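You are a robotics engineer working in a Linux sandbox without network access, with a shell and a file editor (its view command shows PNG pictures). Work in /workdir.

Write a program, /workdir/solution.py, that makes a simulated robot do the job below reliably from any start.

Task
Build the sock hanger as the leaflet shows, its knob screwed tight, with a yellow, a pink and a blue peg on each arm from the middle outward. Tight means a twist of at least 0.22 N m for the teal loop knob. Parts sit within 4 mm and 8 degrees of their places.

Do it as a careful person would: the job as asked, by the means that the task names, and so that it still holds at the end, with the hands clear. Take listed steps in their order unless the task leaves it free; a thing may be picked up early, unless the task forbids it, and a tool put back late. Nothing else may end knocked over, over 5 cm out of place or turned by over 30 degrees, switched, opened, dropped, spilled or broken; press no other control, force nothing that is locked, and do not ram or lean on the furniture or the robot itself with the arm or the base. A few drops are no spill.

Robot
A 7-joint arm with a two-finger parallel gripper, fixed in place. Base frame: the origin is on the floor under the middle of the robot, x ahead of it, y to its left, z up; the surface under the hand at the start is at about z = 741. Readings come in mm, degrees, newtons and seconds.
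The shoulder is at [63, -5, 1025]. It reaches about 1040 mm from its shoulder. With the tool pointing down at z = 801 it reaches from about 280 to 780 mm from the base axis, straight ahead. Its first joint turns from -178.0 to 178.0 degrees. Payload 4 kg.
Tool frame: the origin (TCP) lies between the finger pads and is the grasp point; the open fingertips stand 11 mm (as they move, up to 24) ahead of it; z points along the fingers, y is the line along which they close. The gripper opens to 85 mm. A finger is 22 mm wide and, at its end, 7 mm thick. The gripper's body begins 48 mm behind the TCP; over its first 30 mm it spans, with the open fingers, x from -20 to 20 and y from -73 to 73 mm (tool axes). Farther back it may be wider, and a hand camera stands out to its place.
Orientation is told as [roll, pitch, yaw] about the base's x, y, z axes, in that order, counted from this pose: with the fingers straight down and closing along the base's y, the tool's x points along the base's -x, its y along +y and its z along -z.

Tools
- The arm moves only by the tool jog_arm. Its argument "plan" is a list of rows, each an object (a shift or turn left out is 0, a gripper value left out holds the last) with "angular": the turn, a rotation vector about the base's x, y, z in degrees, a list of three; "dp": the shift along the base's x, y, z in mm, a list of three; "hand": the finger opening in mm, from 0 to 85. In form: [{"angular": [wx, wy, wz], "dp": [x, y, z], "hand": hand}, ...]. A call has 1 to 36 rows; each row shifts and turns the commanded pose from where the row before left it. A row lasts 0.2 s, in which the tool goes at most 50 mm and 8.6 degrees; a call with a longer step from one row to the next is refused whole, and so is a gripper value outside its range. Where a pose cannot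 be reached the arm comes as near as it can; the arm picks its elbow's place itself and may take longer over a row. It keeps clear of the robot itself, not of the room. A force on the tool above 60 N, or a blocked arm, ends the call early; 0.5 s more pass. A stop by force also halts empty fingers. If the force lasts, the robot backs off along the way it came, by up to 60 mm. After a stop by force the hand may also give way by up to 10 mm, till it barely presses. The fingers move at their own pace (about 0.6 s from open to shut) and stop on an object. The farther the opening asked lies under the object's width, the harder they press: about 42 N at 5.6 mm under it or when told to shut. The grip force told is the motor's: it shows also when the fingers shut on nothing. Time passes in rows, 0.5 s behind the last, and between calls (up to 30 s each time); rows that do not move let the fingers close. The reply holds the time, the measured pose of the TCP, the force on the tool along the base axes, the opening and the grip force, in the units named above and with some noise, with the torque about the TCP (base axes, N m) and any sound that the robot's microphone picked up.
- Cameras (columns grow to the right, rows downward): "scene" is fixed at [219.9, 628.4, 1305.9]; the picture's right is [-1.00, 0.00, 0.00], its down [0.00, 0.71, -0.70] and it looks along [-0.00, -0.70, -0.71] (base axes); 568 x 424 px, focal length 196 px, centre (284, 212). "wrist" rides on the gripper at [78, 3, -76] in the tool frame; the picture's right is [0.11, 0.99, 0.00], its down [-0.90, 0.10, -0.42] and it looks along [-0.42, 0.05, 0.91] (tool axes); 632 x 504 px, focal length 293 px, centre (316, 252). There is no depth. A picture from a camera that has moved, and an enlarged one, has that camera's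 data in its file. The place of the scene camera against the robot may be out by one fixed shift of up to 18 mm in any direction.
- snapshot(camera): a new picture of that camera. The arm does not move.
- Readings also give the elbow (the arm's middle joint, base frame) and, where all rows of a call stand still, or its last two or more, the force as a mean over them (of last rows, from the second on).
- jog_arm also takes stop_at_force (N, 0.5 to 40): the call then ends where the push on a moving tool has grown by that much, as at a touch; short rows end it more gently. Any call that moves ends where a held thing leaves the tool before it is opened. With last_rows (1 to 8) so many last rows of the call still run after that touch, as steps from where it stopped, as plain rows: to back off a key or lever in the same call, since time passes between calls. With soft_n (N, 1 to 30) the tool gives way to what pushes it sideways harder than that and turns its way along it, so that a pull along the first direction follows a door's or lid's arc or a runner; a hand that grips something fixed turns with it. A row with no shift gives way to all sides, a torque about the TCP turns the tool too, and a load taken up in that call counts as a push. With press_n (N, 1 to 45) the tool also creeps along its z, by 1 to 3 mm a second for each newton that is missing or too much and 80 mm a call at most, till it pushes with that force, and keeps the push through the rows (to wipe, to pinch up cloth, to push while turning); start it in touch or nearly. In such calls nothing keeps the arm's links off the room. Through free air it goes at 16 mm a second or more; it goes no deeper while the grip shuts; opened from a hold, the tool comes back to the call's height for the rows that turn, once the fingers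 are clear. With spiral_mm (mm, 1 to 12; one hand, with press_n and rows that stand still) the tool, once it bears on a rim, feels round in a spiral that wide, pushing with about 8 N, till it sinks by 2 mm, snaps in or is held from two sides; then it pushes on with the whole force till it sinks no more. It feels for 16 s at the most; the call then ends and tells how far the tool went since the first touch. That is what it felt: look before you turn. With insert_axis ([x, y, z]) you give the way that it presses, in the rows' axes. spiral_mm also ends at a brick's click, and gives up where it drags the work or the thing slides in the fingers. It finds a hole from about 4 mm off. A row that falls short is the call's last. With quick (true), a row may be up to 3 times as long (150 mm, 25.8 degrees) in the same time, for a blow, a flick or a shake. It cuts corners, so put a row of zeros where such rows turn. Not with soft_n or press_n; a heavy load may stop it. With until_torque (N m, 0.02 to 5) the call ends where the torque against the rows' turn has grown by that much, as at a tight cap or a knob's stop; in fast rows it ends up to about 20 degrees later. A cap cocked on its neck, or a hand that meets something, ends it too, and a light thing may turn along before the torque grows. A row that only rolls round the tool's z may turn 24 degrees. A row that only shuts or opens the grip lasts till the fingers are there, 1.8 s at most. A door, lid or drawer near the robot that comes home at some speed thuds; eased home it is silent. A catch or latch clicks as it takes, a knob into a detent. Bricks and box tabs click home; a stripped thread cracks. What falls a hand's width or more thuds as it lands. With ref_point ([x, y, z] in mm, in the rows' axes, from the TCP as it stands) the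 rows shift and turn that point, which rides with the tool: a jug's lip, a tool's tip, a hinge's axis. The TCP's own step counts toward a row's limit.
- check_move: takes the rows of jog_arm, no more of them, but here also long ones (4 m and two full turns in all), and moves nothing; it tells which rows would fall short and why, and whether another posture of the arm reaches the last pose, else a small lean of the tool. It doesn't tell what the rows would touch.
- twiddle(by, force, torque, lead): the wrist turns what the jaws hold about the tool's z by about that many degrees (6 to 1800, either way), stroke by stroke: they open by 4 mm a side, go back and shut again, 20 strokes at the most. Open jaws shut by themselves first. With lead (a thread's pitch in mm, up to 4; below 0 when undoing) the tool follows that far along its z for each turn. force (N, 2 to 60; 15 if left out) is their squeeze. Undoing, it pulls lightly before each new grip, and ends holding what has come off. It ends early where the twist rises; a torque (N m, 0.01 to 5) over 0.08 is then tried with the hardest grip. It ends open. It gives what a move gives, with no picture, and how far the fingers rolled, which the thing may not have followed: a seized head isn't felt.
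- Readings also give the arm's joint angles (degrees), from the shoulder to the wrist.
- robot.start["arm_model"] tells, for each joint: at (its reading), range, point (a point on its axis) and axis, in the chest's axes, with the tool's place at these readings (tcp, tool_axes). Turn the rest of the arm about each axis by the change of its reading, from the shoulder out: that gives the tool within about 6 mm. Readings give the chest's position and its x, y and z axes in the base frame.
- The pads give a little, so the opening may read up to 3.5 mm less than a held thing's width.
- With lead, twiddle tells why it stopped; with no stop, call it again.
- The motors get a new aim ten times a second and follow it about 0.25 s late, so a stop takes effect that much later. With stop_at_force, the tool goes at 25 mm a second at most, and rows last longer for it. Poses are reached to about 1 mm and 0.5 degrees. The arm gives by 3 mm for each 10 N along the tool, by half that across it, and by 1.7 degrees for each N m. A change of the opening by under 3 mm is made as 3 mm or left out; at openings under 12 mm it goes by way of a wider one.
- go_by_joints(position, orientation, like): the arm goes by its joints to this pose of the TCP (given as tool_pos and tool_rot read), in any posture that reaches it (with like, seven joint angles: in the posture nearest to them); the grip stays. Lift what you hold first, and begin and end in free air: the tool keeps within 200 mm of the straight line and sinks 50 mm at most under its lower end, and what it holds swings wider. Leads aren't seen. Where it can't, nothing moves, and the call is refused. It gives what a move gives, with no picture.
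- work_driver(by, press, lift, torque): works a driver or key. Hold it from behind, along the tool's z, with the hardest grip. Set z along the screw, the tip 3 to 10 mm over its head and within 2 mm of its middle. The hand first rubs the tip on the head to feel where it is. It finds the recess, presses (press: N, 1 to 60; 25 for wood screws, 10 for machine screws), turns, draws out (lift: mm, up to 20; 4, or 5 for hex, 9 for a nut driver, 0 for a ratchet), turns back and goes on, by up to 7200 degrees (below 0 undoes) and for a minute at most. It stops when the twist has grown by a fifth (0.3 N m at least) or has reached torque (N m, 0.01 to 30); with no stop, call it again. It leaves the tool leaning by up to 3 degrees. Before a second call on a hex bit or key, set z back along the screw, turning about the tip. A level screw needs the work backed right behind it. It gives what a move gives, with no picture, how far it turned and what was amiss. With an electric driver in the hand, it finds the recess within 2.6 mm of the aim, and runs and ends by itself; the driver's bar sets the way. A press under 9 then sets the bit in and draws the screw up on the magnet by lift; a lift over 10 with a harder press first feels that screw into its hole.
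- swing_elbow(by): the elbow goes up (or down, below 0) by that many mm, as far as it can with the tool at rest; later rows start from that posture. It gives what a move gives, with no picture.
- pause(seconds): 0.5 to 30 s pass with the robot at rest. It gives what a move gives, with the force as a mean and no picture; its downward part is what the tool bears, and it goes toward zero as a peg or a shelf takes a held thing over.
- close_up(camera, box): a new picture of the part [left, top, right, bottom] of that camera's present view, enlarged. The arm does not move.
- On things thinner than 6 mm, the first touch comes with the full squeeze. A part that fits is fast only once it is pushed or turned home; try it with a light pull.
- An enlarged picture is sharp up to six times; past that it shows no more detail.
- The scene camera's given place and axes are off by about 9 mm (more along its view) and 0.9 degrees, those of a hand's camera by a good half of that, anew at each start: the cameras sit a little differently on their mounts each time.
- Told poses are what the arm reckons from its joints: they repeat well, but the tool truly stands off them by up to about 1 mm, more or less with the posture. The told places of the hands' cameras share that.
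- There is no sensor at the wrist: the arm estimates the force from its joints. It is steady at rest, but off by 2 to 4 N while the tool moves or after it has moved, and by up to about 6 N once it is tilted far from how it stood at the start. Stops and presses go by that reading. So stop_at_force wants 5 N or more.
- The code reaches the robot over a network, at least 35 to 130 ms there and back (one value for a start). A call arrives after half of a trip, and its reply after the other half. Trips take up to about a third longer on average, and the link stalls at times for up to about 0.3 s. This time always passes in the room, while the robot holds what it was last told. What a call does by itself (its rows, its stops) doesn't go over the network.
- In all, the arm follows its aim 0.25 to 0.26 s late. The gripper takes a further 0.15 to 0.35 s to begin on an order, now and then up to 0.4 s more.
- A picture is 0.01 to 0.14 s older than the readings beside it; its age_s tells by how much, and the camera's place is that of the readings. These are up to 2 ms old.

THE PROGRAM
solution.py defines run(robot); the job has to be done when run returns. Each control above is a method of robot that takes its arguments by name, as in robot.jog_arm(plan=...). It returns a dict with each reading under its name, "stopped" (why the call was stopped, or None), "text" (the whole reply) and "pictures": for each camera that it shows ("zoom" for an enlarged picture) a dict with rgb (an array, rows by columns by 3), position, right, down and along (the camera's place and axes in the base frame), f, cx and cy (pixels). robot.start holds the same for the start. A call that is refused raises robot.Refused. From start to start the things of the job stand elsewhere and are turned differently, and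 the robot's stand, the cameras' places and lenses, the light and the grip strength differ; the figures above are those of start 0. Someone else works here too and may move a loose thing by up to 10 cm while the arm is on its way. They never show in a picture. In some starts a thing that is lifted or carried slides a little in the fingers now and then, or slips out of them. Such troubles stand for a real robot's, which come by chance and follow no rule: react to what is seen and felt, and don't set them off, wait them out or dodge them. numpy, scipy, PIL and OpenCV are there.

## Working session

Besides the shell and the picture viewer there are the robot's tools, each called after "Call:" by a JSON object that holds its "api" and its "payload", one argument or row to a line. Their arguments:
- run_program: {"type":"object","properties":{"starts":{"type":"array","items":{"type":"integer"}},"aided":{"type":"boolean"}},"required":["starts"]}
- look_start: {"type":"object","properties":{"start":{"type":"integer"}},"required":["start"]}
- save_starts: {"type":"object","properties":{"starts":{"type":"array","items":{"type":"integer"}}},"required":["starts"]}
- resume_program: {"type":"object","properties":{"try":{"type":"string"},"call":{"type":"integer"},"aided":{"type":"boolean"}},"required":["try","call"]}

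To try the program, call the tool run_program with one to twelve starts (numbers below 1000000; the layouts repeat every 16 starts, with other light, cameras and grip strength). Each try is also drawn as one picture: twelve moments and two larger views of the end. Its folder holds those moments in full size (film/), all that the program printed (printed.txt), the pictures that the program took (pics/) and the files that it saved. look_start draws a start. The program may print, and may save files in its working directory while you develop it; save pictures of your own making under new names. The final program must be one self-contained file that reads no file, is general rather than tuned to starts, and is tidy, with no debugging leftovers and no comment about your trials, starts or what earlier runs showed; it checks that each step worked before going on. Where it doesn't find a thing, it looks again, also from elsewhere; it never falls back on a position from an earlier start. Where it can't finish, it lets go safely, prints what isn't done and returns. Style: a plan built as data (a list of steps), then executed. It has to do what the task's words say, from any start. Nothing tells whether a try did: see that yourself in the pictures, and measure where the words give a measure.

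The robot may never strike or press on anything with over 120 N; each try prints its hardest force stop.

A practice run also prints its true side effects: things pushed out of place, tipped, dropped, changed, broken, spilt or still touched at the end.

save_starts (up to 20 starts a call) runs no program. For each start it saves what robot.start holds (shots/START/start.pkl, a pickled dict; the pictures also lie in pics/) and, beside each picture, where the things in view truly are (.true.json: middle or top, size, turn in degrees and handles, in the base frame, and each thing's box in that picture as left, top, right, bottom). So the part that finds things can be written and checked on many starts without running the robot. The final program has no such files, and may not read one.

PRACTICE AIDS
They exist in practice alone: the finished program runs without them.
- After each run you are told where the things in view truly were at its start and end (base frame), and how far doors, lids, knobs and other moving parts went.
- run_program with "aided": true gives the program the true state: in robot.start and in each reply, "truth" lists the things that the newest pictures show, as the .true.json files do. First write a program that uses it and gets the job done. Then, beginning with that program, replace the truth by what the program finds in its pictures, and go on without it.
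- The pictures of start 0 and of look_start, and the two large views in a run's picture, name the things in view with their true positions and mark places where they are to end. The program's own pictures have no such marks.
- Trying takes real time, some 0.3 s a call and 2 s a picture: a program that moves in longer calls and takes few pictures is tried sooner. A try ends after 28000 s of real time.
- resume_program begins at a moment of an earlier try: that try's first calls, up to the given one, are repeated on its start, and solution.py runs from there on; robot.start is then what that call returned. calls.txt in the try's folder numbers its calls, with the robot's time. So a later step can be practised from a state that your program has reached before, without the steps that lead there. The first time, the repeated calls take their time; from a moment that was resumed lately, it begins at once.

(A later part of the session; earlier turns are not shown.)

Call:
{"api": "run_program", "payload": {
  "starts": [111,115,117,118,120,103]
}}

```text
start 111: the program ran to its end; ended at 2538 s after 1372 calls; force stops 0; side effects: none; picture: runs/036_start111/film.png
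truly, at the start (base frame, mm): sock hanger stand middle [637.0, 309.0, 838.0], turned 83.0 degrees; teal hanger arm middle [558.0, 668.0, 770.0], turned -21.0 degrees; teal hanger arm middle [540.0, 618.0, 770.0], turned -12.0 degrees; teal hanger arm middle [549.0, 557.0, 770.0], turned -11.0 degrees; teal hanger arm middle [532.0, 512.0, 770.0], turned -4.0 degrees; white hub cover middle [694.0, 627.0, 761.0], turned -167.0 degrees; teal loop knob middle [680.0, 517.0, 771.0], turned 83.0 degrees; yellow hanging peg middle [719.0, -63.0, 789.0], turned 80.0 degrees; yellow hanging peg middle [546.0, -83.0, 789.0], turned 80.0 degrees; yellow hanging peg middle [645.0, 0.0, 789.0], turned -109.0 degrees; yellow hanging peg middle [736.0, 34.0, 789.0], turned 80.0 degrees; pink hanging peg middle [563.0, 14.0, 789.0], turned 80.0 degrees; pink hanging peg middle [711.0, -111.0, 789.0], turned 75.0 degrees; pink hanging peg middle [555.0, -35.0, 789.0], turned 80.0 degrees; pink hanging peg middle [654.0, 48.0, 789.0], turned -104.0 degrees; blue hanging peg middle [629.0, -97.0, 789.0], turned -109.0 degrees
truly, at the end (base frame, mm): sock hanger stand middle [637.0, 308.0, 838.0], turned 80.0 degrees; teal hanger arm middle [712.0, 362.0, 896.0], turned 36.0 degrees; teal hanger arm middle [586.0, 385.0, 896.0], turned 123.0 degrees; teal hanger arm middle [690.0, 231.0, 896.0], turned -56.0 degrees; teal hanger arm middle [561.0, 255.0, 896.0], turned -146.0 degrees; white hub cover middle [637.0, 308.0, 918.0], turned 91.0 degrees; teal loop knob middle [637.0, 307.0, 945.0], turned -119.0 degrees; yellow hanging peg middle [576.0, 266.0, 895.0], turned 34.0 degrees; yellow hanging peg middle [697.0, 350.0, 895.0], turned 36.0 degrees; yellow hanging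 peg middle [595.0, 369.0, 895.0], turned -57.0 degrees; yellow hanging peg middle [679.0, 246.0, 895.0], turned 124.0 degrees; pink hanging peg middle [701.0, 214.0, 895.0], turned 124.0 degrees; pink hanging peg middle [544.0, 244.0, 895.0], turned 34.0 degrees; pink hanging peg middle [729.0, 374.0, 895.0], turned 36.0 degrees; pink hanging peg middle [574.0, 402.0, 895.0], turned -57.0 degrees; blue hanging peg middle [553.0, 434.0, 895.0], turned -57.0 degrees
solution.py:2209: UserWarning: Gimbal lock detected. Setting third angle to zero since it is not possible to uniquely determine all angles.
  note("set down", move.goal.frame)  #D

start 115: the program ran to its end; ended at 2598 s after 1342 calls; force stops 0; side effects: none; picture: runs/036_start115/film.png
truly, at the start (base frame, mm): sock hanger stand middle [571.0, 194.0, 843.0], turned -110.0 degrees; teal hanger arm middle [452.0, 603.0, 777.0], turned 21.0 degrees; teal hanger arm middle [464.0, 552.0, 777.0], turned 33.0 degrees; teal hanger arm middle [488.0, 508.0, 777.0], turned 25.0 degrees; teal hanger arm middle [492.0, 456.0, 777.0], turned 15.0 degrees; white hub cover middle [597.0, 617.0, 768.0], turned -112.0 degrees; teal loop knob middle [611.0, 480.0, 772.0], turned 12.0 degrees; yellow hanging peg middle [591.0, -106.0, 795.0], turned 69.0 degrees; yellow hanging peg middle [423.0, -117.0, 795.0], turned 78.0 degrees; yellow hanging peg middle [523.0, -42.0, 795.0], turned 78.0 degrees; yellow hanging peg middle [612.0, -13.0, 795.0], turned 78.0 degrees; pink hanging peg middle [444.0, -24.0, 795.0], turned 87.0 degrees; pink hanging peg middle [581.0, -152.0, 795.0], turned -93.0 degrees; pink hanging peg middle [433.0, -71.0, 795.0], turned -111.0 degrees; pink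 hanging peg middle [533.0, 5.0, 795.0], turned 78.0 degrees; blue hanging peg middle [502.0, -134.0, 795.0], turned 78.0 degrees
truly, at the end (base frame, mm): sock hanger stand middle [571.0, 195.0, 843.0], turned -109.0 degrees; teal hanger arm middle [532.0, 276.0, 899.0], turned 115.0 degrees; teal hanger arm middle [652.0, 233.0, 899.0], turned 25.0 degrees; teal hanger arm middle [490.0, 156.0, 899.0], turned -155.0 degrees; teal hanger arm middle [610.0, 114.0, 899.0], turned -65.0 degrees; white hub cover middle [572.0, 195.0, 920.0], turned 114.0 degrees; teal loop knob middle [571.0, 195.0, 946.0], turned -50.0 degrees; yellow hanging peg middle [636.0, 225.0, 898.0], turned -155.0 degrees; yellow hanging peg middle [540.0, 260.0, 898.0], turned 115.0 degrees; yellow hanging peg middle [603.0, 130.0, 898.0], turned -65.0 degrees; yellow hanging peg middle [507.0, 164.0, 898.0], turned -154.0 degrees; pink hanging peg middle [472.0, 148.0, 898.0], turned 26.0 degrees; pink hanging peg middle [618.0, 95.0, 898.0], turned -65.0 degrees; pink hanging peg middle [671.0, 242.0, 898.0], turned -154.0 degrees; pink hanging peg middle [524.0, 293.0, 898.0], turned 115.0 degrees; blue hanging peg middle [438.0, 131.0, 898.0], turned 25.0 degrees
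solution.py:2209: UserWarning: Gimbal lock detected. Setting third angle to zero since it is not possible to uniquely determine all angles.
  note("set down", move.goal.frame)  #D
solution.py:2037: UserWarning: Gimbal lock detected. Setting third angle to zero since it is not possible to uniquely determine all angles.
  note("take", part.kind, part.frame, "grip", grip.frame, grip.width, grip.cost, self.planner.play(part, grip))  #D

start 117: the program ran to its end; ended at 2041 s after 999 calls; force stops 0; side effects: none; picture: runs/036_start117/film.png
truly, at the start (base frame, mm): sock hanger stand middle [584.0, 210.0, 845.0], turned 109.0 degrees; teal hanger arm middle [508.0, 648.0, 761.0], turned 105.0 degrees; teal hanger arm middle [523.0, 540.0, 780.0], turned -18.0 degrees; teal hanger arm middle [523.0, 485.0, 780.0], turned -6.0 degrees; teal hanger arm middle [488.0, 396.0, 761.0], turned -149.0 degrees; white hub cover middle [675.0, 543.0, 770.0], turned -77.0 degrees; teal loop knob middle [652.0, 435.0, 775.0], turned -126.0 degrees; yellow hanging peg middle [673.0, -145.0, 798.0], turned 85.0 degrees; yellow hanging peg middle [506.0, -177.0, 798.0], turned 92.0 degrees; yellow hanging peg middle [596.0, -90.0, 798.0], turned 75.0 degrees; yellow hanging peg middle [682.0, -50.0, 798.0], turned -86.0 degrees; pink hanging peg middle [515.0, -82.0, 798.0], turned -97.0 degrees; pink hanging peg middle [668.0, -192.0, 798.0], turned 78.0 degrees; pink hanging peg middle [511.0, -130.0, 798.0], turned 75.0 degrees; pink hanging peg middle [601.0, -42.0, 798.0], turned 89.0 degrees; blue hanging peg middle [587.0, -185.0, 798.0], turned 79.0 degrees
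truly, at the end (base frame, mm): sock hanger stand middle [585.0, 210.0, 845.0], turned 109.0 degrees; teal hanger arm middle [666.0, 171.0, 902.0], turned -26.0 degrees; teal hanger arm middle [628.0, 289.0, 902.0], turned 61.0 degrees; teal hanger arm middle [503.0, 247.0, 902.0], turned 155.0 degrees; teal hanger arm middle [546.0, 129.0, 902.0], turned -116.0 degrees; white hub cover middle [585.0, 210.0, 923.0], turned -22.0 degrees; teal loop knob middle [585.0, 210.0, 950.0], turned -11.0 degrees; yellow hanging peg middle [526.0, -56.0, 764.0], turned 158.0 degrees; yellow hanging peg middle [553.0, 146.0, 901.0], turned 64.0 degrees; yellow hanging peg middle [520.0, 239.0, 901.0], turned 154.0 degrees; yellow hanging peg middle [619.0, 273.0, 901.0], turned 62.0 degrees; pink hanging peg middle [536.0, 111.0, 901.0], turned -115.0 degrees; pink hanging peg middle [486.0, 255.0, 901.0], turned 156.0 degrees; pink hanging peg middle [637.0, 307.0, 901.0], turned -117.0 degrees; pink hanging peg middle [684.0, 162.0, 902.0], turned 153.0 degrees; blue hanging peg middle [656.0, 340.0, 901.0], turned 61.0 degrees
solution.py:2037: UserWarning: Gimbal lock detected. Setting third angle to zero since it is not possible to uniquely determine all angles.
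  note("take", part.kind, part.frame, "grip", grip.frame, grip.width, grip.cost, self.planner.play(part, grip))  #D
solution.py:2209: UserWarning: Gimbal lock detected. Setting third angle to zero since it is not possible to uniquely determine all angles.
  note("set down", move.goal.frame)  #D

start 118: the program ran to its end; ended at 2763 s after 1345 calls; force stops 0; side effects: none; picture: runs/036_start118/film.png
truly, at the start (base frame, mm): sock hanger stand middle [379.0, 140.0, 826.0], turned 168.0 degrees; teal hanger arm middle [350.0, 606.0, 761.0], turned 28.0 degrees; teal hanger arm middle [362.0, 540.0, 761.0], turned 4.0 degrees; teal hanger arm middle [479.0, 523.0, 759.0], turned -156.0 degrees; teal hanger arm middle [373.0, 409.0, 751.0], turned -24.0 degrees; white hub cover middle [490.0, 604.0, 752.0], turned -2.0 degrees; teal loop knob middle [501.0, 465.0, 756.0], turned -77.0 degrees; yellow hanging peg middle [561.0, -50.0, 779.0], turned 115.0 degrees; yellow hanging peg middle [434.0, -161.0, 779.0], turned 115.0 degrees; yellow hanging peg middle [468.0, -41.0, 779.0], turned 115.0 degrees; yellow hanging peg middle [521.0, 36.0, 779.0], turned 115.0 degrees; pink hanging peg middle [394.0, -75.0, 779.0], turned 115.0 degrees; pink hanging peg middle [581.0, -93.0, 779.0], turned 115.0 degrees; pink hanging peg middle [414.0, -118.0, 779.0], turned 115.0 degrees; pink hanging peg middle [448.0, 2.0, 779.0], turned -65.0 degrees; blue hanging peg middle [508.0, -127.0, 779.0], turned 110.0 degrees
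truly, at the end (base frame, mm): sock hanger stand middle [380.0, 140.0, 826.0], turned 166.0 degrees; teal hanger arm middle [305.0, 90.0, 882.0], turned -146.0 degrees; teal hanger arm middle [428.0, 64.0, 882.0], turned -58.0 degrees; teal hanger arm middle [334.0, 217.0, 882.0], turned 121.0 degrees; teal hanger arm middle [456.0, 187.0, 882.0], turned 32.0 degrees; white hub cover middle [381.0, 140.0, 904.0], turned 57.0 degrees; teal loop knob middle [380.0, 140.0, 930.0], turned -136.0 degrees; yellow hanging peg middle [343.0, 201.0, 881.0], turned 121.0 degrees; yellow hanging peg middle [441.0, 178.0, 881.0], turned 33.0 degrees; yellow hanging peg middle [321.0, 101.0, 881.0], turned -146.0 degrees; yellow hanging peg middle [418.0, 80.0, 881.0], turned 121.0 degrees; pink hanging peg middle [289.0, 78.0, 882.0], turned -146.0 degrees; pink hanging peg middle [438.0, 48.0, 881.0], turned -58.0 degrees; pink hanging peg middle [324.0, 234.0, 881.0], turned 120.0 degrees; pink hanging peg middle [473.0, 199.0, 881.0], turned -149.0 degrees; blue hanging peg middle [505.0, 219.0, 882.0], turned 32.0 degrees
solution.py:2209: UserWarning: Gimbal lock detected. Setting third angle to zero since it is not possible to uniquely determine all angles.
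  note("set down", move.goal.frame)  #D
solution.py:2037: UserWarning: Gimbal lock detected. Setting third angle to zero since it is not possible to uniquely determine all angles.
  note("take", part.kind, part.frame, "grip", grip.frame, grip.width, grip.cost, self.planner.play(part, grip))  #D

start 120: the program ran to its end; ended at 4666 s after 2129 calls; force stops 0; side effects: none; picture: runs/036_start120/film.png
truly, at the start (base frame, mm): sock hanger stand middle [514.0, 283.0, 849.0], turned -147.0 degrees; teal hanger arm middle [522.0, 666.0, 779.0], turned -8.0 degrees; teal hanger arm middle [532.0, 609.0, 781.0], turned 4.0 degrees; teal hanger arm middle [513.0, 553.0, 781.0], turned -8.0 degrees; teal hanger arm middle [511.0, 498.0, 781.0], turned -18.0 degrees; white hub cover middle [674.0, 608.0, 771.0], turned -95.0 degrees; teal loop knob middle [667.0, 511.0, 782.0], turned -80.0 degrees; yellow hanging peg middle [561.0, -86.0, 800.0], turned 97.0 degrees; yellow hanging peg middle [390.0, -130.0, 800.0], turned 83.0 degrees; yellow hanging peg middle [478.0, -34.0, 800.0], turned -94.0 degrees; yellow hanging peg middle [564.0, 13.0, 800.0], turned -98.0 degrees; pink hanging peg middle [393.0, -31.0, 800.0], turned 97.0 degrees; pink hanging peg middle [559.0, -136.0, 800.0], turned -97.0 degrees; pink hanging peg middle [391.0, -80.0, 800.0], turned 94.0 degrees; pink hanging peg middle [479.0, 16.0, 800.0], turned 88.0 degrees; blue hanging peg middle [474.0, -133.0, 800.0], turned 98.0 degrees
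truly, at the end (base frame, mm): sock hanger stand middle [514.0, 283.0, 849.0], turned -147.0 degrees; teal hanger arm middle [606.0, 265.0, 908.0], turned -11.0 degrees; teal hanger arm middle [538.0, 374.0, 908.0], turned 75.0 degrees; teal hanger arm middle [490.0, 193.0, 908.0], turned -105.0 degrees; teal hanger arm middle [422.0, 303.0, 908.0], turned 168.0 degrees; white hub cover middle [513.0, 284.0, 930.0], turned -17.0 degrees; teal loop knob middle [514.0, 283.0, 958.0], turned 135.0 degrees; yellow hanging peg middle [588.0, 268.0, 907.0], turned 169.0 degrees; yellow hanging peg middle [495.0, 212.0, 907.0], turned 75.0 degrees; yellow hanging peg middle [441.0, 299.0, 908.0], turned -14.0 degrees; yellow hanging peg middle [533.0, 356.0, 907.0], turned 75.0 degrees; pink hanging peg middle [542.0, -117.0, 764.0], turned 78.0 degrees; pink hanging peg middle [543.0, 395.0, 907.0], turned 75.0 degrees; pink hanging peg middle [402.0, 308.0, 907.0], turned 168.0 degrees; pink hanging peg middle [629.0, 139.0, 754.0], turned -51.0 degrees; blue hanging peg middle [363.0, 315.0, 907.0], turned 168.0 degrees
solution.py:2209: UserWarning: Gimbal lock detected. Setting third angle to zero since it is not possible to uniquely determine all angles.
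  note("set down", move.goal.frame)  #D

start 103: the program ran to its end; ended at 1882 s after 1012 calls; force stops 0; side effects: none; picture: runs/036_start103/film.png
truly, at the start (base frame, mm): sock hanger stand middle [439.0, 232.0, 836.0], turned 162.0 degrees; teal hanger arm middle [399.0, 541.0, 769.0], turned 8.0 degrees; teal hanger arm middle [406.0, 488.0, 769.0], turned 8.0 degrees; teal hanger arm middle [408.0, 435.0, 769.0], turned 1.0 degrees; teal hanger arm middle [416.0, 387.0, 769.0], turned 4.0 degrees; white hub cover middle [548.0, 528.0, 760.0], turned -85.0 degrees; teal loop knob middle [573.0, 390.0, 765.0], turned -83.0 degrees; yellow hanging peg middle [592.0, -75.0, 787.0], turned 97.0 degrees; yellow hanging peg middle [437.0, -144.0, 787.0], turned 97.0 degrees; yellow hanging peg middle [505.0, -38.0, 787.0], turned 97.0 degrees; yellow hanging peg middle [580.0, 20.0, 787.0], turned 89.0 degrees; pink hanging peg middle [424.0, -48.0, 787.0], turned 97.0 degrees; pink hanging peg middle [599.0, -123.0, 787.0], turned -84.0 degrees; pink hanging peg middle [430.0, -96.0, 787.0], turned 97.0 degrees; pink hanging peg middle [499.0, 10.0, 787.0], turned 106.0 degrees; blue hanging peg middle [518.0, -133.0, 787.0], turned 97.0 degrees
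truly, at the end (base frame, mm): sock hanger stand middle [439.0, 232.0, 836.0], turned 159.0 degrees; teal hanger arm middle [355.0, 196.0, 892.0], turned -157.0 degrees; teal hanger arm middle [476.0, 149.0, 892.0], turned -66.0 degrees; teal hanger arm middle [521.0, 270.0, 892.0], turned 25.0 degrees; teal hanger arm middle [401.0, 315.0, 892.0], turned 114.0 degrees; white hub cover middle [438.0, 231.0, 914.0], turned -26.0 degrees; teal loop knob middle [439.0, 232.0, 941.0], turned 37.0 degrees; yellow hanging peg middle [408.0, 298.0, 891.0], turned 114.0 degrees; yellow hanging peg middle [504.0, 263.0, 891.0], turned 25.0 degrees; yellow hanging peg middle [469.0, 166.0, 891.0], turned 113.0 degrees; yellow hanging peg middle [372.0, 203.0, 891.0], turned -157.0 degrees; pink hanging peg middle [337.0, 188.0, 892.0], turned 26.0 degrees; pink hanging peg middle [392.0, 333.0, 891.0], turned -66.0 degrees; pink hanging peg middle [539.0, 279.0, 891.0], turned 25.0 degrees; pink hanging peg middle [483.0, 131.0, 892.0], turned 115.0 degrees; blue hanging peg middle [301.0, 173.0, 891.0], turned -158.0 degrees
```

```bash
cd /workdir && for d in runs/036_*; do echo "== $d"; grep -h "DROP\|Trying\|Stopped\|CRASH\|stock .* peg\|hanger has\|twists\|carry" $d/out.txt | grep -v "test drop" | sed 's/Trying again to .*, as/T:/' | cut -c1-110; done
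```

```text
== runs/036_start103
[292] twists [0.04 0.12 0.41 0.4 ] 29.30
[351] DROP 42.24 41.14
[374] stock yellow peg [548.2  33.6 753.8 -50.2  88.2  31.9] 0.91
[454] T: the fingers did not get the yellow peg.
[471] stock yellow peg [ 576.9   90.   748.8 -143.2   76.3  -97.3] 0.93
[620] DROP 46.69 33.53
[638] stock pink peg [546.5  -4.3 796.2  19.5   1.1 -86.5] 0.94
[685] DROP -36.56 53.26
[700] stock pink peg [464.8   4.9 794.6  26.4   3.6 -86.5] 0.99
[862] DROP 48.12 20.84
[877] stock blue peg [570.5 -20.2 797.6  10.9   0.   91.2] 0.95
[926] DROP 46.27 51.70
[941] stock blue peg [568.8  17.  798.   -9.6  -0.2 -86.7] 0.89
[1009] hanger has 20
== runs/036_start111
[307] twists [ 0.14 -0.19  0.24  0.28  0.43] 36.10
[369] DROP 42.25 -6.99
[384] stock yellow peg [599.8  -5.1 798.6  -0.1  -0.  -99.9] 0.88
[534] DROP 55.87 -34.59
[549] stock pink peg [589.9  13.5 798.6   0.8   0.3  80.7] 1.00
[627] DROP -45.42 -66.29
[642] stock pink peg [699.3  35.1 798.8   0.5   0.2 -99. ] 0.97
[778] DROP 48.28 58.42
[793] stock blue peg [ 588.3  -24.9  753.    99.    88.2 -176.7] 0.94
[842] DROP 40.06 -68.09
[857] stock blue peg [615.2 -10.5 752.9 173.1  89.1  90.8] 0.99
[925] stock blue peg [516.8 531.2 773.9 173.5 -10.8  67.5] 0.17
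[949] stock blue peg [525.  529.4 773.9 174.8   0.7  79.9] 0.31
[1082] stock blue peg [ 510.7  532.4  784.6   50.     0.7 -100.2] 0.32
[1090] stock blue peg [521.  525.6 810.8  -3.4   4.  -91.9] 0.19
[1199] T: one blue peg is missing.
[1237] stock blue peg [ 525.2  529.4  773.3 -174.2   -0.9  -99.9] 0.32
[1303] T: one blue peg is missing.
[1333] stock blue peg [506.9 530.6 780.8   3.1 -55.1  -7.9] 0.82
[1369] hanger has 20
== runs/036_start115
[270] T: the knob does not go in.
[367] twists [0.22 0.39 0.36] 37.30
[423] DROP -31.84 -9.40
[446] stock yellow peg [545.4 -39.1 761.7 -16.5  88.4 -14.9] 0.97
[511] carry hanger [ 0.  0.  0.  0.  0. 20.]
[681] DROP -41.47 24.15
[696] stock pink peg [553.7 -97.7 805.9   0.5   0.1  78.4] 0.98
[744] DROP 44.29 -25.16
[773] stock pink peg [454.6 -64.3 762.3  61.7  87.5 -65.8] 1.00
[959] DROP 58.35 -33.52
[974] stock blue peg [499.3  30.5 761.5  96.9  87.  152.2] 0.90
[1021] DROP -53.52 -1.88
[1039] stock blue peg [ 553.2 -131.   762.4   64.3   89.6  -39.1] 0.90
[1053] T: the fingers did not get the blue peg.
[1067] stock blue peg [472.3 -47.3 761.1 -85.1  87.6 -20.6] 0.92
[1080] T: the fingers did not get the blue peg.
[1094] stock blue peg [ 549.9 -149.3  761.6  -41.3   88.3 -145.1] 0.93
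[1226] T: the blue peg does not go in.
[1300] T: the blue peg does not lie as expected.
[1321] Stopped hang a blue peg in each outer slot the blue peg does not lie as expected
[1321] carry hanger [ -0.2   0.2   0.    0.   -0.  -20.8]
[1340] hanger has 18
== runs/036_start117
[145] T: the arm does not lie as expected.
[308] twists [0.32 0.43] 44.80
[365] DROP 58.69 -36.20
[388] stock yellow peg [539.1 -72.4 770.   81.6   0.   85.4] 1.00
[463] T: the yellow peg is out of the hand's reach.
[481] T: the yellow peg is out of the hand's reach.
[499] T: the yellow peg is out of the hand's reach.
[517] T: the yellow peg is out of the hand's reach.
[538] T: the yellow peg is out of the hand's reach.
[556] Stopped hang a yellow peg in each inner slot the yellow peg is out of the hand's reach
[607] DROP 44.65 37.94
[622] stock pink peg [ 562.4 -145.2  806.5  -18.2    2.5  -97.4] 0.96
[669] DROP -38.66 20.42
[684] stock pink peg [ 621.2 -138.9  806.8   18.2    0.3  -95.7] 0.97
[838] DROP 58.19 -48.24
[853] stock yellow peg [536.2 -90.5 763.9  25.2  89.1   9.9] 0.97
[861] stock blue peg [507.1 -48.  768.6  97.3   0.8 -84.7] 0.52
[885] stock blue peg [540.7 -46.1 769.8  82.2  -0.6  90.8] 0.97
[996] hanger has 19
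== runs/036_start118
[314] twists [0.19 0.39 0.49] 40.70
[343] DROP 53.23 -41.11
[361] stock yellow peg [523.1 -87.4 786.8 -21.2  -0.1 114.2] 0.94
[538] DROP 41.68 -38.48
[553] stock pink peg [ 535.7 -125.8  745.7  -69.    89.4 -159.2] 0.94
[601] DROP 57.14 13.60
[627] stock pink peg [467.6 -39.  745.4 -63.   87.5 175.1] 0.99
[640] T: the fingers did not get the pink peg.
[654] stock pink peg [ 540.  -105.5  745.8  -71.1   87.4  154.1] 0.88
[748] carry hanger [ -0.  -0.   0.   0.   0. -20.]
[923] T: the pink peg on arm 3 is not in its place.
[1054] DROP -51.05 25.58
[1080] stock blue peg [403.3 -16.5 745.6 -35.6  88.2  82.1] 0.98
[1113] carry hanger [ -0.   0.   0.   0.   0. -20.]
[1306] carry hanger [ 1.   1.2  0.  -0.  -0.  19.7]
[1325] carry hanger [-0.6 -0.8  0.   0.  -0.  20.1]
[1343] hanger has 20
== runs/036_start120
[141] T: the arm slipped out of the fingers.
[317] twists [0.31 0.55] 22.70
[343] twists by loop [0.43 0.65] 22.20
[398] DROP -44.72 -34.38
[424] stock yellow peg [ 504.3  -71.8  765.    -8.4   88.6 -123.1] 0.98
[496] T: the fingers did not get the yellow peg.
[513] stock yellow peg [516.9 -54.2 765.4  82.7  88.  -71.9] 0.87
[660] DROP 33.63 51.68
[688] stock pink peg [ 415.7 -173.5  764.3   54.8   89.1  -57.2] 0.93
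[736] DROP -55.99 39.26
[757] stock pink peg [ 526.2 -147.9  764.8   36.    89.4  -56.5] 0.97
[769] T: the fingers did not get the pink peg.
[787] stock pink peg [ 424.1 -159.5  763.6 -115.8   88.8  117.7] 0.93
[787] stock pink peg [ 533.2 -135.1  765.5  -13.5   87.3 -107.6] 0.92
[801] T: the pink peg cannot be set down with this grip.
[804] T: the arm does not get where it is sent (stopped in row 9: the held thing left the tool; the commanded 
[805] T: the pink peg slipped out of the fingers.
[818] stock pink peg [ 616.9  154.1  755.6 -119.7   75.9    9.3] 0.89
[829] Stopped hang a pink peg in each middle slot the fingers met something on their way to the pink peg
[835] T: the blue peg does not lie as expected.
[870] stock pink peg [ 537.5 -136.8  764.7    3.    89.7  -99.3] 0.94
[870] stock blue peg [501.2 -77.  818.    5.6  -2.   76.2] 0.83
[875] T: the blue peg does not lie as expected.
[900] stock blue peg [593.6 -44.5 818.1  -0.   -0.3  79.4] 0.46
[966] stock blue peg [435.8  34.3 818.7  -2.8   1.9  83.9] 0.32
[1007] T: the blue peg does not lie as expected.
[1032] stock blue peg [ 493.2 -126.2  818.4   -0.     0.    79.4] 0.69
[1040] stock blue peg [ 501.4  -77.4  818.4    0.    -0.6 -103.6] 0.30
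[1098] stock blue peg [593.5 -42.8 818.    4.   -9.3  79.5] 0.37
[1114] stock blue peg [435.3  34.5 818.2  -0.1   0.  -95.7] 0.77
[1153] T: the blue peg does not lie as expected.
[1228] stock blue peg [ 594.   -43.2  818.1    0.1    0.9 -100.5] 0.51
[1281] T: the blue peg does not lie as expected.
[1432] T: one blue peg is missing.
[1542] T: one blue peg is missing.
[1657] stock blue peg [593.1 -43.4 818.5   0.4   0.3  79.9] 0.25
[1657] T: one blue peg is missing.
[1709] stock blue peg [ 501.5  -76.4  818.5    0.    -0.4 -103.5] 0.29
[1730] stock blue peg [501.6 -76.  831.9 176.3   2.5  76.8] 0.45
[1746] stock blue peg [593.5 -43.2 817.9   0.    0.1  80.4] 0.85
[1796] DROP 31.73 9.47
[1826] stock pink peg [ 532.6 -143.5  794.5    3.6    2.9    0.4] 0.00
[1834] stock blue peg [444.2 -72.5 771.4  81.5  -0.2  74. ] 0.78
[1842] stock blue peg [ 450.4  -72.8  772.5   91.4   13.4 -100.2] 0.03
[1858] stock pink peg [ 625.7  142.1  766.  -164.9  -12.3   33.6] 0.19
[1880] stock pink peg [ 537.5 -135.   764.6    8.6   88.9  -93.6] 0.95
[1888] stock blue peg [ 440.5  -73.4  777.5 -176.1   -8.6   69.7] 0.22
[1896] stock blue peg [501.7 -76.4 818.7  -0.1   0.3  76.4] 0.51
[1914] stock blue peg [ 501.3  -76.1  833.2 -176.8   -2.6 -104.6] 0.44
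[1965] T: one blue peg is missing.
[1997] stock blue peg [ 501.7  -75.3  818.7   -0.3    5.5 -103.5] 0.32
[2005] stock blue peg [462.9 -77.6 778.7  77.3  -2.4  75. ] 0.53
[2037] stock blue peg [ 444.7  -73.5  769.4  171.5    0.2 -105.1] 0.01
[2045] stock blue peg [501.7 -76.  818.7   0.3   0.1  76.8] 0.29
[2069] stock blue peg [ 501.6  -76.1  833.7 -177.    -2.5 -104.8] 0.44
[2126] Stopped hang a blue peg in each outer slot one blue peg is missing
[2126] hanger has 16
```

```bash
cd /workdir && ls && ls dev src tries 2>/dev/null | head -150; wc -l src/* 2>/dev/null
```

```text
dev
pics
runs
shots
solution.py
src
start0
dev:
base.py
build.py
cal.pkl
cal0.py
calls.py
dry.py
dry2.py
dry3.py
dv.py
ed.py
ends.py
f.sh
fixt.pkl
gapmap.py
leaf.pkl
mont.py
moves.py
parts.pkl
pics.py
rec.py
show.sh
slides.py
sol.py
sum.sh
t1.py
t10.py
t11.py
t12.py
t13.py
t14.py
t2.py
t20.py
t21.py
t22.py
t23.py
t24.py
t25.py
t26.py
t27.py
t28.py
t29.py
t3.py
t30.py
t31.py
t32.py
t33.py
t34.py
t35.py
t36.py
t37.py
t4.py
t40.py
t41.py
t42.py
t43.py
t44.py
t45.py
t46.py
t47.py
t48.py
t49.py
t5.py
t50.py
t51.py
t52.py
t53.py
t54.py
t55.py
t56.py
t57.py
t58.py
t59.py
t6.py
t60.py
t61.py
t62.py
t63.py
t64.py
t65.py
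t66.py
t67.py
t68.py
t69.py
t7.py
t70.py
t71.py
t72.py
t73.py
t74.py
t75.py
t76.py
t77.py
t78.py
t79.py
t8.py
t80.py
t81.py
t82.py
t83.py
t9.py
unused.py
wrapl.py
x_carry.py
x_drop.py
x_knob.py
x_lift.py
x_loop.py
x_peg.py
x_phys.py
x_res.py
x_scout.py
x_survey.py
x_swivel.py

src:
00_head.py
10_shapes.py
15_kinds.py
20_vision.py
25_search.py
30_scene.py
40_arm.py
50_pilot.py
60_scout.py
65_planner.py
70_handler.py
80_builder.py
    92 src/00_head.py
   333 src/10_shapes.py
   178 src/15_kinds.py
   247 src/20_vision.py
   117 src/25_search.py
   208 src/30_scene.py
   252 src/40_arm.py
   130 src/50_pilot.py
   188 src/60_scout.py
   231 src/65_planner.py
   252 src/70_handler.py
   369 src/80_builder.py
  2597 total
```

```bash
cd /workdir && cat src/80_builder.py
```

```text
# ---------------------------------------------------------------- the plan

TIGHT = 0.22
STRONG = 29.0
THREAD_PITCH = 1.25


@dataclass(frozen=True)
class Place:
    """Where a part belongs on its host, and how deep it goes in."""
    name: str
    kind: str
    host: str
    depth: float
    x: float = 0.0
    z: float = 0.0
    yaw: float = 0.0

    def seat(self, scale):
        return turn(z=self.yaw) @ shift(scale * self.x, 0, scale * self.z)

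    def home(self, scene):
        return scene.hanger[self.host].frame @ self.seat(scene.scale)

    def model(self, scene):
        return Thing(self.kind, scene.kinds[self.kind].shape, self.home(scene))


def goals_at(places, scene):
    return [Goal(place.home(scene) @ turn(z=spin)) for place in places for spin in scene.kinds[place.kind].spins]


@dataclass(frozen=True)
class Step:
    """A method of the builder, with the places that it concerns."""
    title: str
    action: str
    places: tuple = ()


SOCKETS = tuple(Place(f"arm {side + 1}", "arm", "stand", TENON_DEPTH, SOCKET_OFFSET, yaw=90 * side)
                for side in range(4))
COVER = Place("cover", "cover", "stand", STUD_HEIGHT - BAR_HEIGHT, z=BAR_HEIGHT)
KNOB_STARTED = Place("knob", "knob", "stand", KNOB_LEAD_IN, z=STUD_HEIGHT - KNOB_LEAD_IN)
KNOB = Place("knob", "knob", "stand", 0, z=BAR_HEIGHT + COVER_HEIGHT)
INNER, MIDDLE, OUTER = (
    tuple(Place(f"{peg} on {socket.name}", peg, socket.name, SHANK_LENGTH, SLOT_FIRST + rank * SLOT_PITCH, BAR_HEIGHT)
          for socket in SOCKETS)
    for rank, peg in enumerate(PEGS))
SLOTS = INNER + MIDDLE + OUTER
WHOLE = (*SOCKETS, COVER, KNOB, *SLOTS)

PLAN = [
    Step("find the kit", "survey"),
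    Step("clear the ground under the hanger", "clear_ground", (*SOCKETS, COVER, KNOB_STARTED, *SLOTS)),
    Step("set the four arms into the hub", "mount", SOCKETS),
    Step("lay the cover on the arms", "mount", (COVER,)),
    Step("set the knob on the stud", "mount", (KNOB_STARTED,)),
    Step("screw the knob tight", "tighten", (*SOCKETS, COVER, KNOB)),
    Step("hang a yellow peg in each inner slot", "mount", INNER),
    Step("hang a pink peg in each middle slot", "mount", MIDDLE),
    Step("hang a blue peg in each outer slot", "mount", OUTER),
    Step("leave the hanger where it stood", "put_back"),
    Step("set the arms square", "straighten", SOCKETS),
    Step("check the whole hanger", "review", WHOLE),
]


def surely_tight(twists):
    """Whether the latest measures of the twist lie above the mark by more than their noise explains."""
    return any(np.mean(twists[-count:]) - 0.19 / np.sqrt(count) > TIGHT for count in range(2, len(twists) + 1))


class Builder:
    """Carries out the steps of the plan."""

    def __init__(self, robot):
        self.arm, self.scene = Arm(robot), Scene()
        self.pilot = Pilot(self.arm, self.scene)
        self.scout = Scout(self.pilot)
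        self.handler = Handler(self.scout)
        self.planner = self.handler.planner
        self.clamped = False
        self.left_sites = []

    @property
    def handle(self):
        return self.scene.hanger["knob" if self.clamped else "stand"]

    def perform(self, step):
        """Does a step; after a mishap it takes stock and tries again, as long as it gets on."""
        mishaps = []
        while True:
            try:
                if mishaps and step.places:
                    self.recover(step.places)
                return getattr(self, step.action)(*step.places)
            except Trouble as trouble:
                mishaps.append(len(self.scene.hanger))
                if mishaps.count(mishaps[-1]) > 5:
                    raise
                print(f"Trying again to {step.title}, as {trouble}.")

    def recover(self, places):
        self.handler.unload()
        near = self.arm.frame[:3, 3]
        self.step_back()
        hanger = self.scene.hanger
        empty = [place for place in places
                 if place.host in hanger and place.name not in hanger and self.scout.missing(place.kind)]
        views = self.view_hanger() if empty else []
        for place in empty:
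            part = self.sighting(place, views)
            if part and self.scout.missing(place.kind):
                hanger[place.name] = part
                self.inspect(place, views)
        self.scout.restock(near)

    def survey(self):
        self.scout.survey()
        if any(map(self.scout.missing, KIT)):
            self.scout.restock(self.scene.fixtures["tray"].middle)
        note("scale", self.scene.scale * 100, "table", self.scene.table, "fix", self.arm.fix)  #D

    def foresee(self, filled):
        """A planner for the scene as it will be once these places are filled."""
        used = {place.kind for place in filled}
        later = self.planner.without(*(part for part in self.scene.loose if part.kind in used))
        for place in filled:
            later.scene.hanger[place.name] = place.model(later.scene)
        return later

    def clear_ground(self, *places):
        """Moves those parts aside that the growing hanger would keep the hand from."""
        for part in list(self.scene.loose):
            own = [place for place in places if place.kind == part.kind]
            later = self.foresee(places[:places.index(own[0])])
            if part in self.scene.loose and not later.can_take(part) and self.planner.can_take(part):
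                self.shift_for_grip([part], goals_at(own, later.scene), later)

    def mount(self, *places):
        """Fills those places that are empty."""
        def awkward(part):
            return part.frame[2, 2] < 0.7 or np.linalg.norm((part.middle - scene.stand.middle)[:2]) < 200

        scene, name = self.scene, places[0].kind
        for _ in range(len(places) + 6):
            empty = [place for place in places if place.name not in scene.hanger]
            if not empty:
                return
            save_state(self.scout, name)  #D
            parts, goals = [part for part in scene.loose if part.kind == name], goals_at(empty, scene)
            move = self.planner.choose(filter(awkward, parts), goals) or self.planner.choose(parts, goals)
            if not parts:
                raise Trouble(f"one {name} is missing")
            if not move:
                if self.shift_for_grip(parts, goals) or self.make_room(parts, goals):
                    continue
                self.scout.restock(parts[0].middle)
                raise Trouble(f"the {name} is out of the hand's reach")
            place = min(empty, key=lambda place: gap(place.home(scene), move.goal.frame)[0])
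            seats = [place.seat(scene.scale) @ turn(z=spin) for spin in scene.kinds[name].spins]
            self.handler.take(move)
            scene.hanger[place.name] = self.handler.insert(scene.hanger[place.host], seats, scene.scale * place.depth)
            self.inspect(place, [self.arm.look(scene.hanger[place.name].points, 15)])
        raise Trouble(f"no grip suits the {name}")

    def shift_for_grip(self, parts, goals, later=None):
        """Lays one of the parts down anew, if it can then be gripped as the goals require."""
        move = next(filter(None, (self.planner.stopover(part, goals, later) for part in parts)), None)
        if move:
            self.handler.take(move)
            self.handler.set_down([move.goal])
            self.scout.restock(move.goal.frame[:3, 3])
        return bool(move)

    def make_room(self, parts, goals):
        """Sets the hanger a little aside, if that lets the hand get at one of the parts."""
        site = self.planner.sidestep(self.handle, parts, goals)
        if site is not None:
            left = self.scene.stand.frame
            self.handler.carry_hanger(self.handle, site)
            self.left_sites.append(left)
            self.step_back()
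            self.scout.restock(parts[0].middle)
        return site is not None

    def put_back(self):
        while self.left_sites:
            self.handler.carry_hanger(self.handle, self.left_sites[-1])
            self.step_back()
            if max(gap(self.scene.stand.frame, self.left_sites[-1])) > 10:
                raise Trouble("the hanger is not back at its site")
            self.left_sites.pop()

    def sighting(self, place, views):
        """The part that the views show in its place or part way in, or None; a peg's arm is measured along with it."""
        scene, host = self.scene, self.scene.hanger[place.host]
        if place.kind in PEGS:
            swung = scene.refit(host, views, MOUNTED)
            note("  its arm", inverse(host.frame) @ swung.frame, swung.quality)  #D
            host.frame = swung.frame if swung.quality > 0.5 else host.frame
        part = scene.hanger.get(place.name, place.model(scene))
        seen = scene.locate(part, views, (2, 2, 2, 3, 3, 5), [rise * UP for rise in np.arange(5, place.depth - 8, 6)])
        note("  sighting", place.name, inverse(place.home(self.scene)) @ seen.frame, seen.quality)  #D
        return seen if seen.quality > 0.5 else None

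    def seated(self, place, part):
        """Whether the part sits in its place, but for its play; arms and cover sag a little till they are clamped."""
        home, spins = place.home(self.scene), self.scene.kinds[place.kind].spins
        skews = [gap(home @ turn(z=spin), part.frame)[1] for spin in spins]
        skew = angle(home[:3, 2], part.frame[:3, 2]) if len(spins) > 2 else min(skews)
        leeway = 2.7 if place.kind in PEGS else 4 if self.clamped else 6
        ideal = part.at(home @ turn(z=yaw_between(home, part.frame)))
        return np.linalg.norm(part.middle - ideal.middle) < leeway and skew < 8

    def inspect(self, place, views):
        """Makes sure that a part sits in its place, with a closer look and a push if need be."""
        scene, part = self.scene, self.scene.hanger[place.name]
        seen = self.sighting(place, views)
        for closer in range(3):
            if seen and self.seated(place, seen) and (closer or seen.quality > 0.65):
                break
            if closer:
                if not seen or seen.frame[2, 2] < 0.95 or not scene.kinds[place.kind].pushes:
                    break
                part.frame = seen.frame
                self.handler.push_home(part, place.home(scene))
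            self.step_back()
            seen = self.sighting(place, self.scout.two_views(part.middle, part.radius + 10))
        part.frame = (seen or part).frame
        if not seen or not self.seated(place, seen):
            if not self.clamped or (place.kind in PEGS and not seen):
                del scene.hanger[place.name]
                scene.loose += [part] if seen else []
            raise Trouble(f"the {place.name} is not in its place")
        if self.clamped:
            self.square_up()

    def square_up(self):
        """Notes that the clamped parts lie level in their places; only their turn about the vertical has play."""
        for place in WHOLE:
            if place.name in self.scene.hanger:
                part = self.scene.hanger[place.name]
                part.frame = shift(*place.home(self.scene)[:3, 3]) @ turn(z=bearing(part.frame[:3, 0]))

    def step_back(self):
        self.pilot.rise()
        self.arm.grip(85)
        self.scout.check_hanger()

    def view_hanger(self):
        views = self.scout.two_views(self.scene.stand.frame[:3, 3], 180)
        seen = self.scene.fit_hanger(self.scene.stand.frame, views)
        if seen.quality > 0.6:
            self.scene.move_hanger(seen.frame)
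        return views

    def reach_for_knob(self, knob, choices):
        """Brings the fingers round the knob with that grip which leaves the wrist room to turn."""
        knob.frame = shift(*self.scene.stand.frame[:2, 3], knob.frame[2, 3]) @ turn(z=bearing(knob.frame[:3, 0]))
        grip = cheapest([(abs(self.arm.reach.joints(knob.frame @ grip.frame)[6] - 60), grip) for grip in choices],
                        lambda grip: 0 if self.planner.play(knob, grip) else np.inf)
        if not grip:
            raise Trouble("the hand has no room over the knob")
        self.handler.reach_for(knob, grip, (1, 1, 1, 0.01, 0.01, 10))
        return grip

    def turn_body(self, knob):
        """Runs the knob down its thread and turns it on by small steps; tells whether that has made it tight."""
        arm, twists = self.arm, []
        grip = self.reach_for_knob(knob, [grip for grip in self.scene.kinds["knob"].grips if grip.frame[2, 2] < -0.999])
        if any(arm.do("twiddle", by=720, force=20, torque=0.1, lead=THREAD_PITCH)["stopped"] for _ in range(6)):
            while len(twists) < 12 and not surely_tight(twists):
                start = pose((knob.frame @ grip.frame)[:3, :3], arm.frame[:3, 3])
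                arm.follow(arm.reach.line(arm.frame, start, arm.spin_to(start)))
                twists.append(arm.wring(grip.width, 8))
            self.square_up()
        note("twists", np.array(twists), arm.strength)  #D
        return surely_tight(twists) and arm.strength > STRONG

    def turn_loop(self, knob):
        """Turns the knob on by its loop, like a wing nut; tells whether that has made it tight.

        The turn stays under 45 degrees, so that the arms of a stand that turns along can still be told apart.
        """
        scale, twists = self.scene.scale, []
        grip = self.reach_for_knob(knob, grips(shift(z=scale * KNOB_HEIGHT + 2.5), 2 * scale * LOOP_WIRE, (0,)))
        while len(twists) < 4 and not surely_tight(twists):
            twists.append(self.arm.wring(grip.width, 3))
        note("twists by loop", np.array(twists), self.arm.strength)  #D
        return surely_tight(twists)

    def tighten(self, *clamped):
        """Screws the knob tight by its round body, and by its loop as well where the fingers are too weak for that.

        A stand that has turned along is turned back.
        """
        scene, knob, site = self.scene, self.scene.hanger["knob"], self.scene.stand.frame
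        save_state(self.scout, "tighten")  #D
        for way in [self.turn_body] + 3 * [self.turn_loop]:
            tight = way(knob)
            self.handler.back_off()
            self.step_back()
            close, views = self.arm.look(knob.points, 20), self.view_hanger()
            turned = (knob.at(knob.frame @ turn(z=yaw)) for yaw in range(0, 180, 20))
            knob.frame = best(fit(guess, [*views, close], (1, 1, 3, 1, 1, 15), 3, scene.things(knob))
                              for guess in turned).frame
            if tight:
                break
        else:
            raise Trouble("the knob does not get tight")
        self.clamped = True
        for place in clamped:
            self.inspect(place, views)
        if abs(yaw_between(site, scene.stand.frame)) > 18:
            self.handler.carry_hanger(knob, pose(site[:3, :3], scene.stand.frame[:3, 3]))
            self.step_back()

    def straighten(self, *places):
        """Swings those arms back that stand to one side within the play of their sockets."""
        scene = self.scene
        for leeway in (0.9, 1.3, 2.5, 2.5):
            self.step_back()
            views = self.view_hanger()
            for place in places:
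                self.inspect(place, views)
            turns = {place: yaw_between(scene.hanger[place.name].frame, place.home(scene)) for place in places}
            note("turns", np.array(list(turns.values())))  #D
            crooked = [place for place in places if abs(turns[place]) > leeway]
            if not crooked:
                return
            for place in crooked:
                self.handler.swivel(scene.hanger[place.name], turns[place])
                scene.hanger[place.name].frame = place.home(scene)
                self.square_up()
        raise Trouble("an arm stays askew")

    def review(self, *places):
        """Looks the hanger over, after hanging up any peg that has come off."""
        for place in places:
            self.mount(place)
        self.step_back()
        views = self.view_hanger()
        for place in places:
            self.inspect(place, views)

    def stand_clear(self):
        self.handler.unload()
        with contextlib.suppress(Trouble):
            self.put_back()
        self.pilot.rise()
        self.arm.grip(85)
        self.arm.slide(self.arm.reach.drawn_in(shift(z=60) @ self.arm.frame))


def run(robot):
    builder, steps = Builder(robot), list(PLAN)
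    try:
        while steps:
            builder.perform(steps[0])
            steps.pop(0)
        print("The hanger is built.")
    except Trouble as trouble:
        print(f"Stopped, as {trouble}. Not done: {'; '.join(step.title for step in steps)}.")
    try:
        builder.stand_clear()
    except Trouble as trouble:
        print(f"The hand is not clear, as {trouble}.")
```

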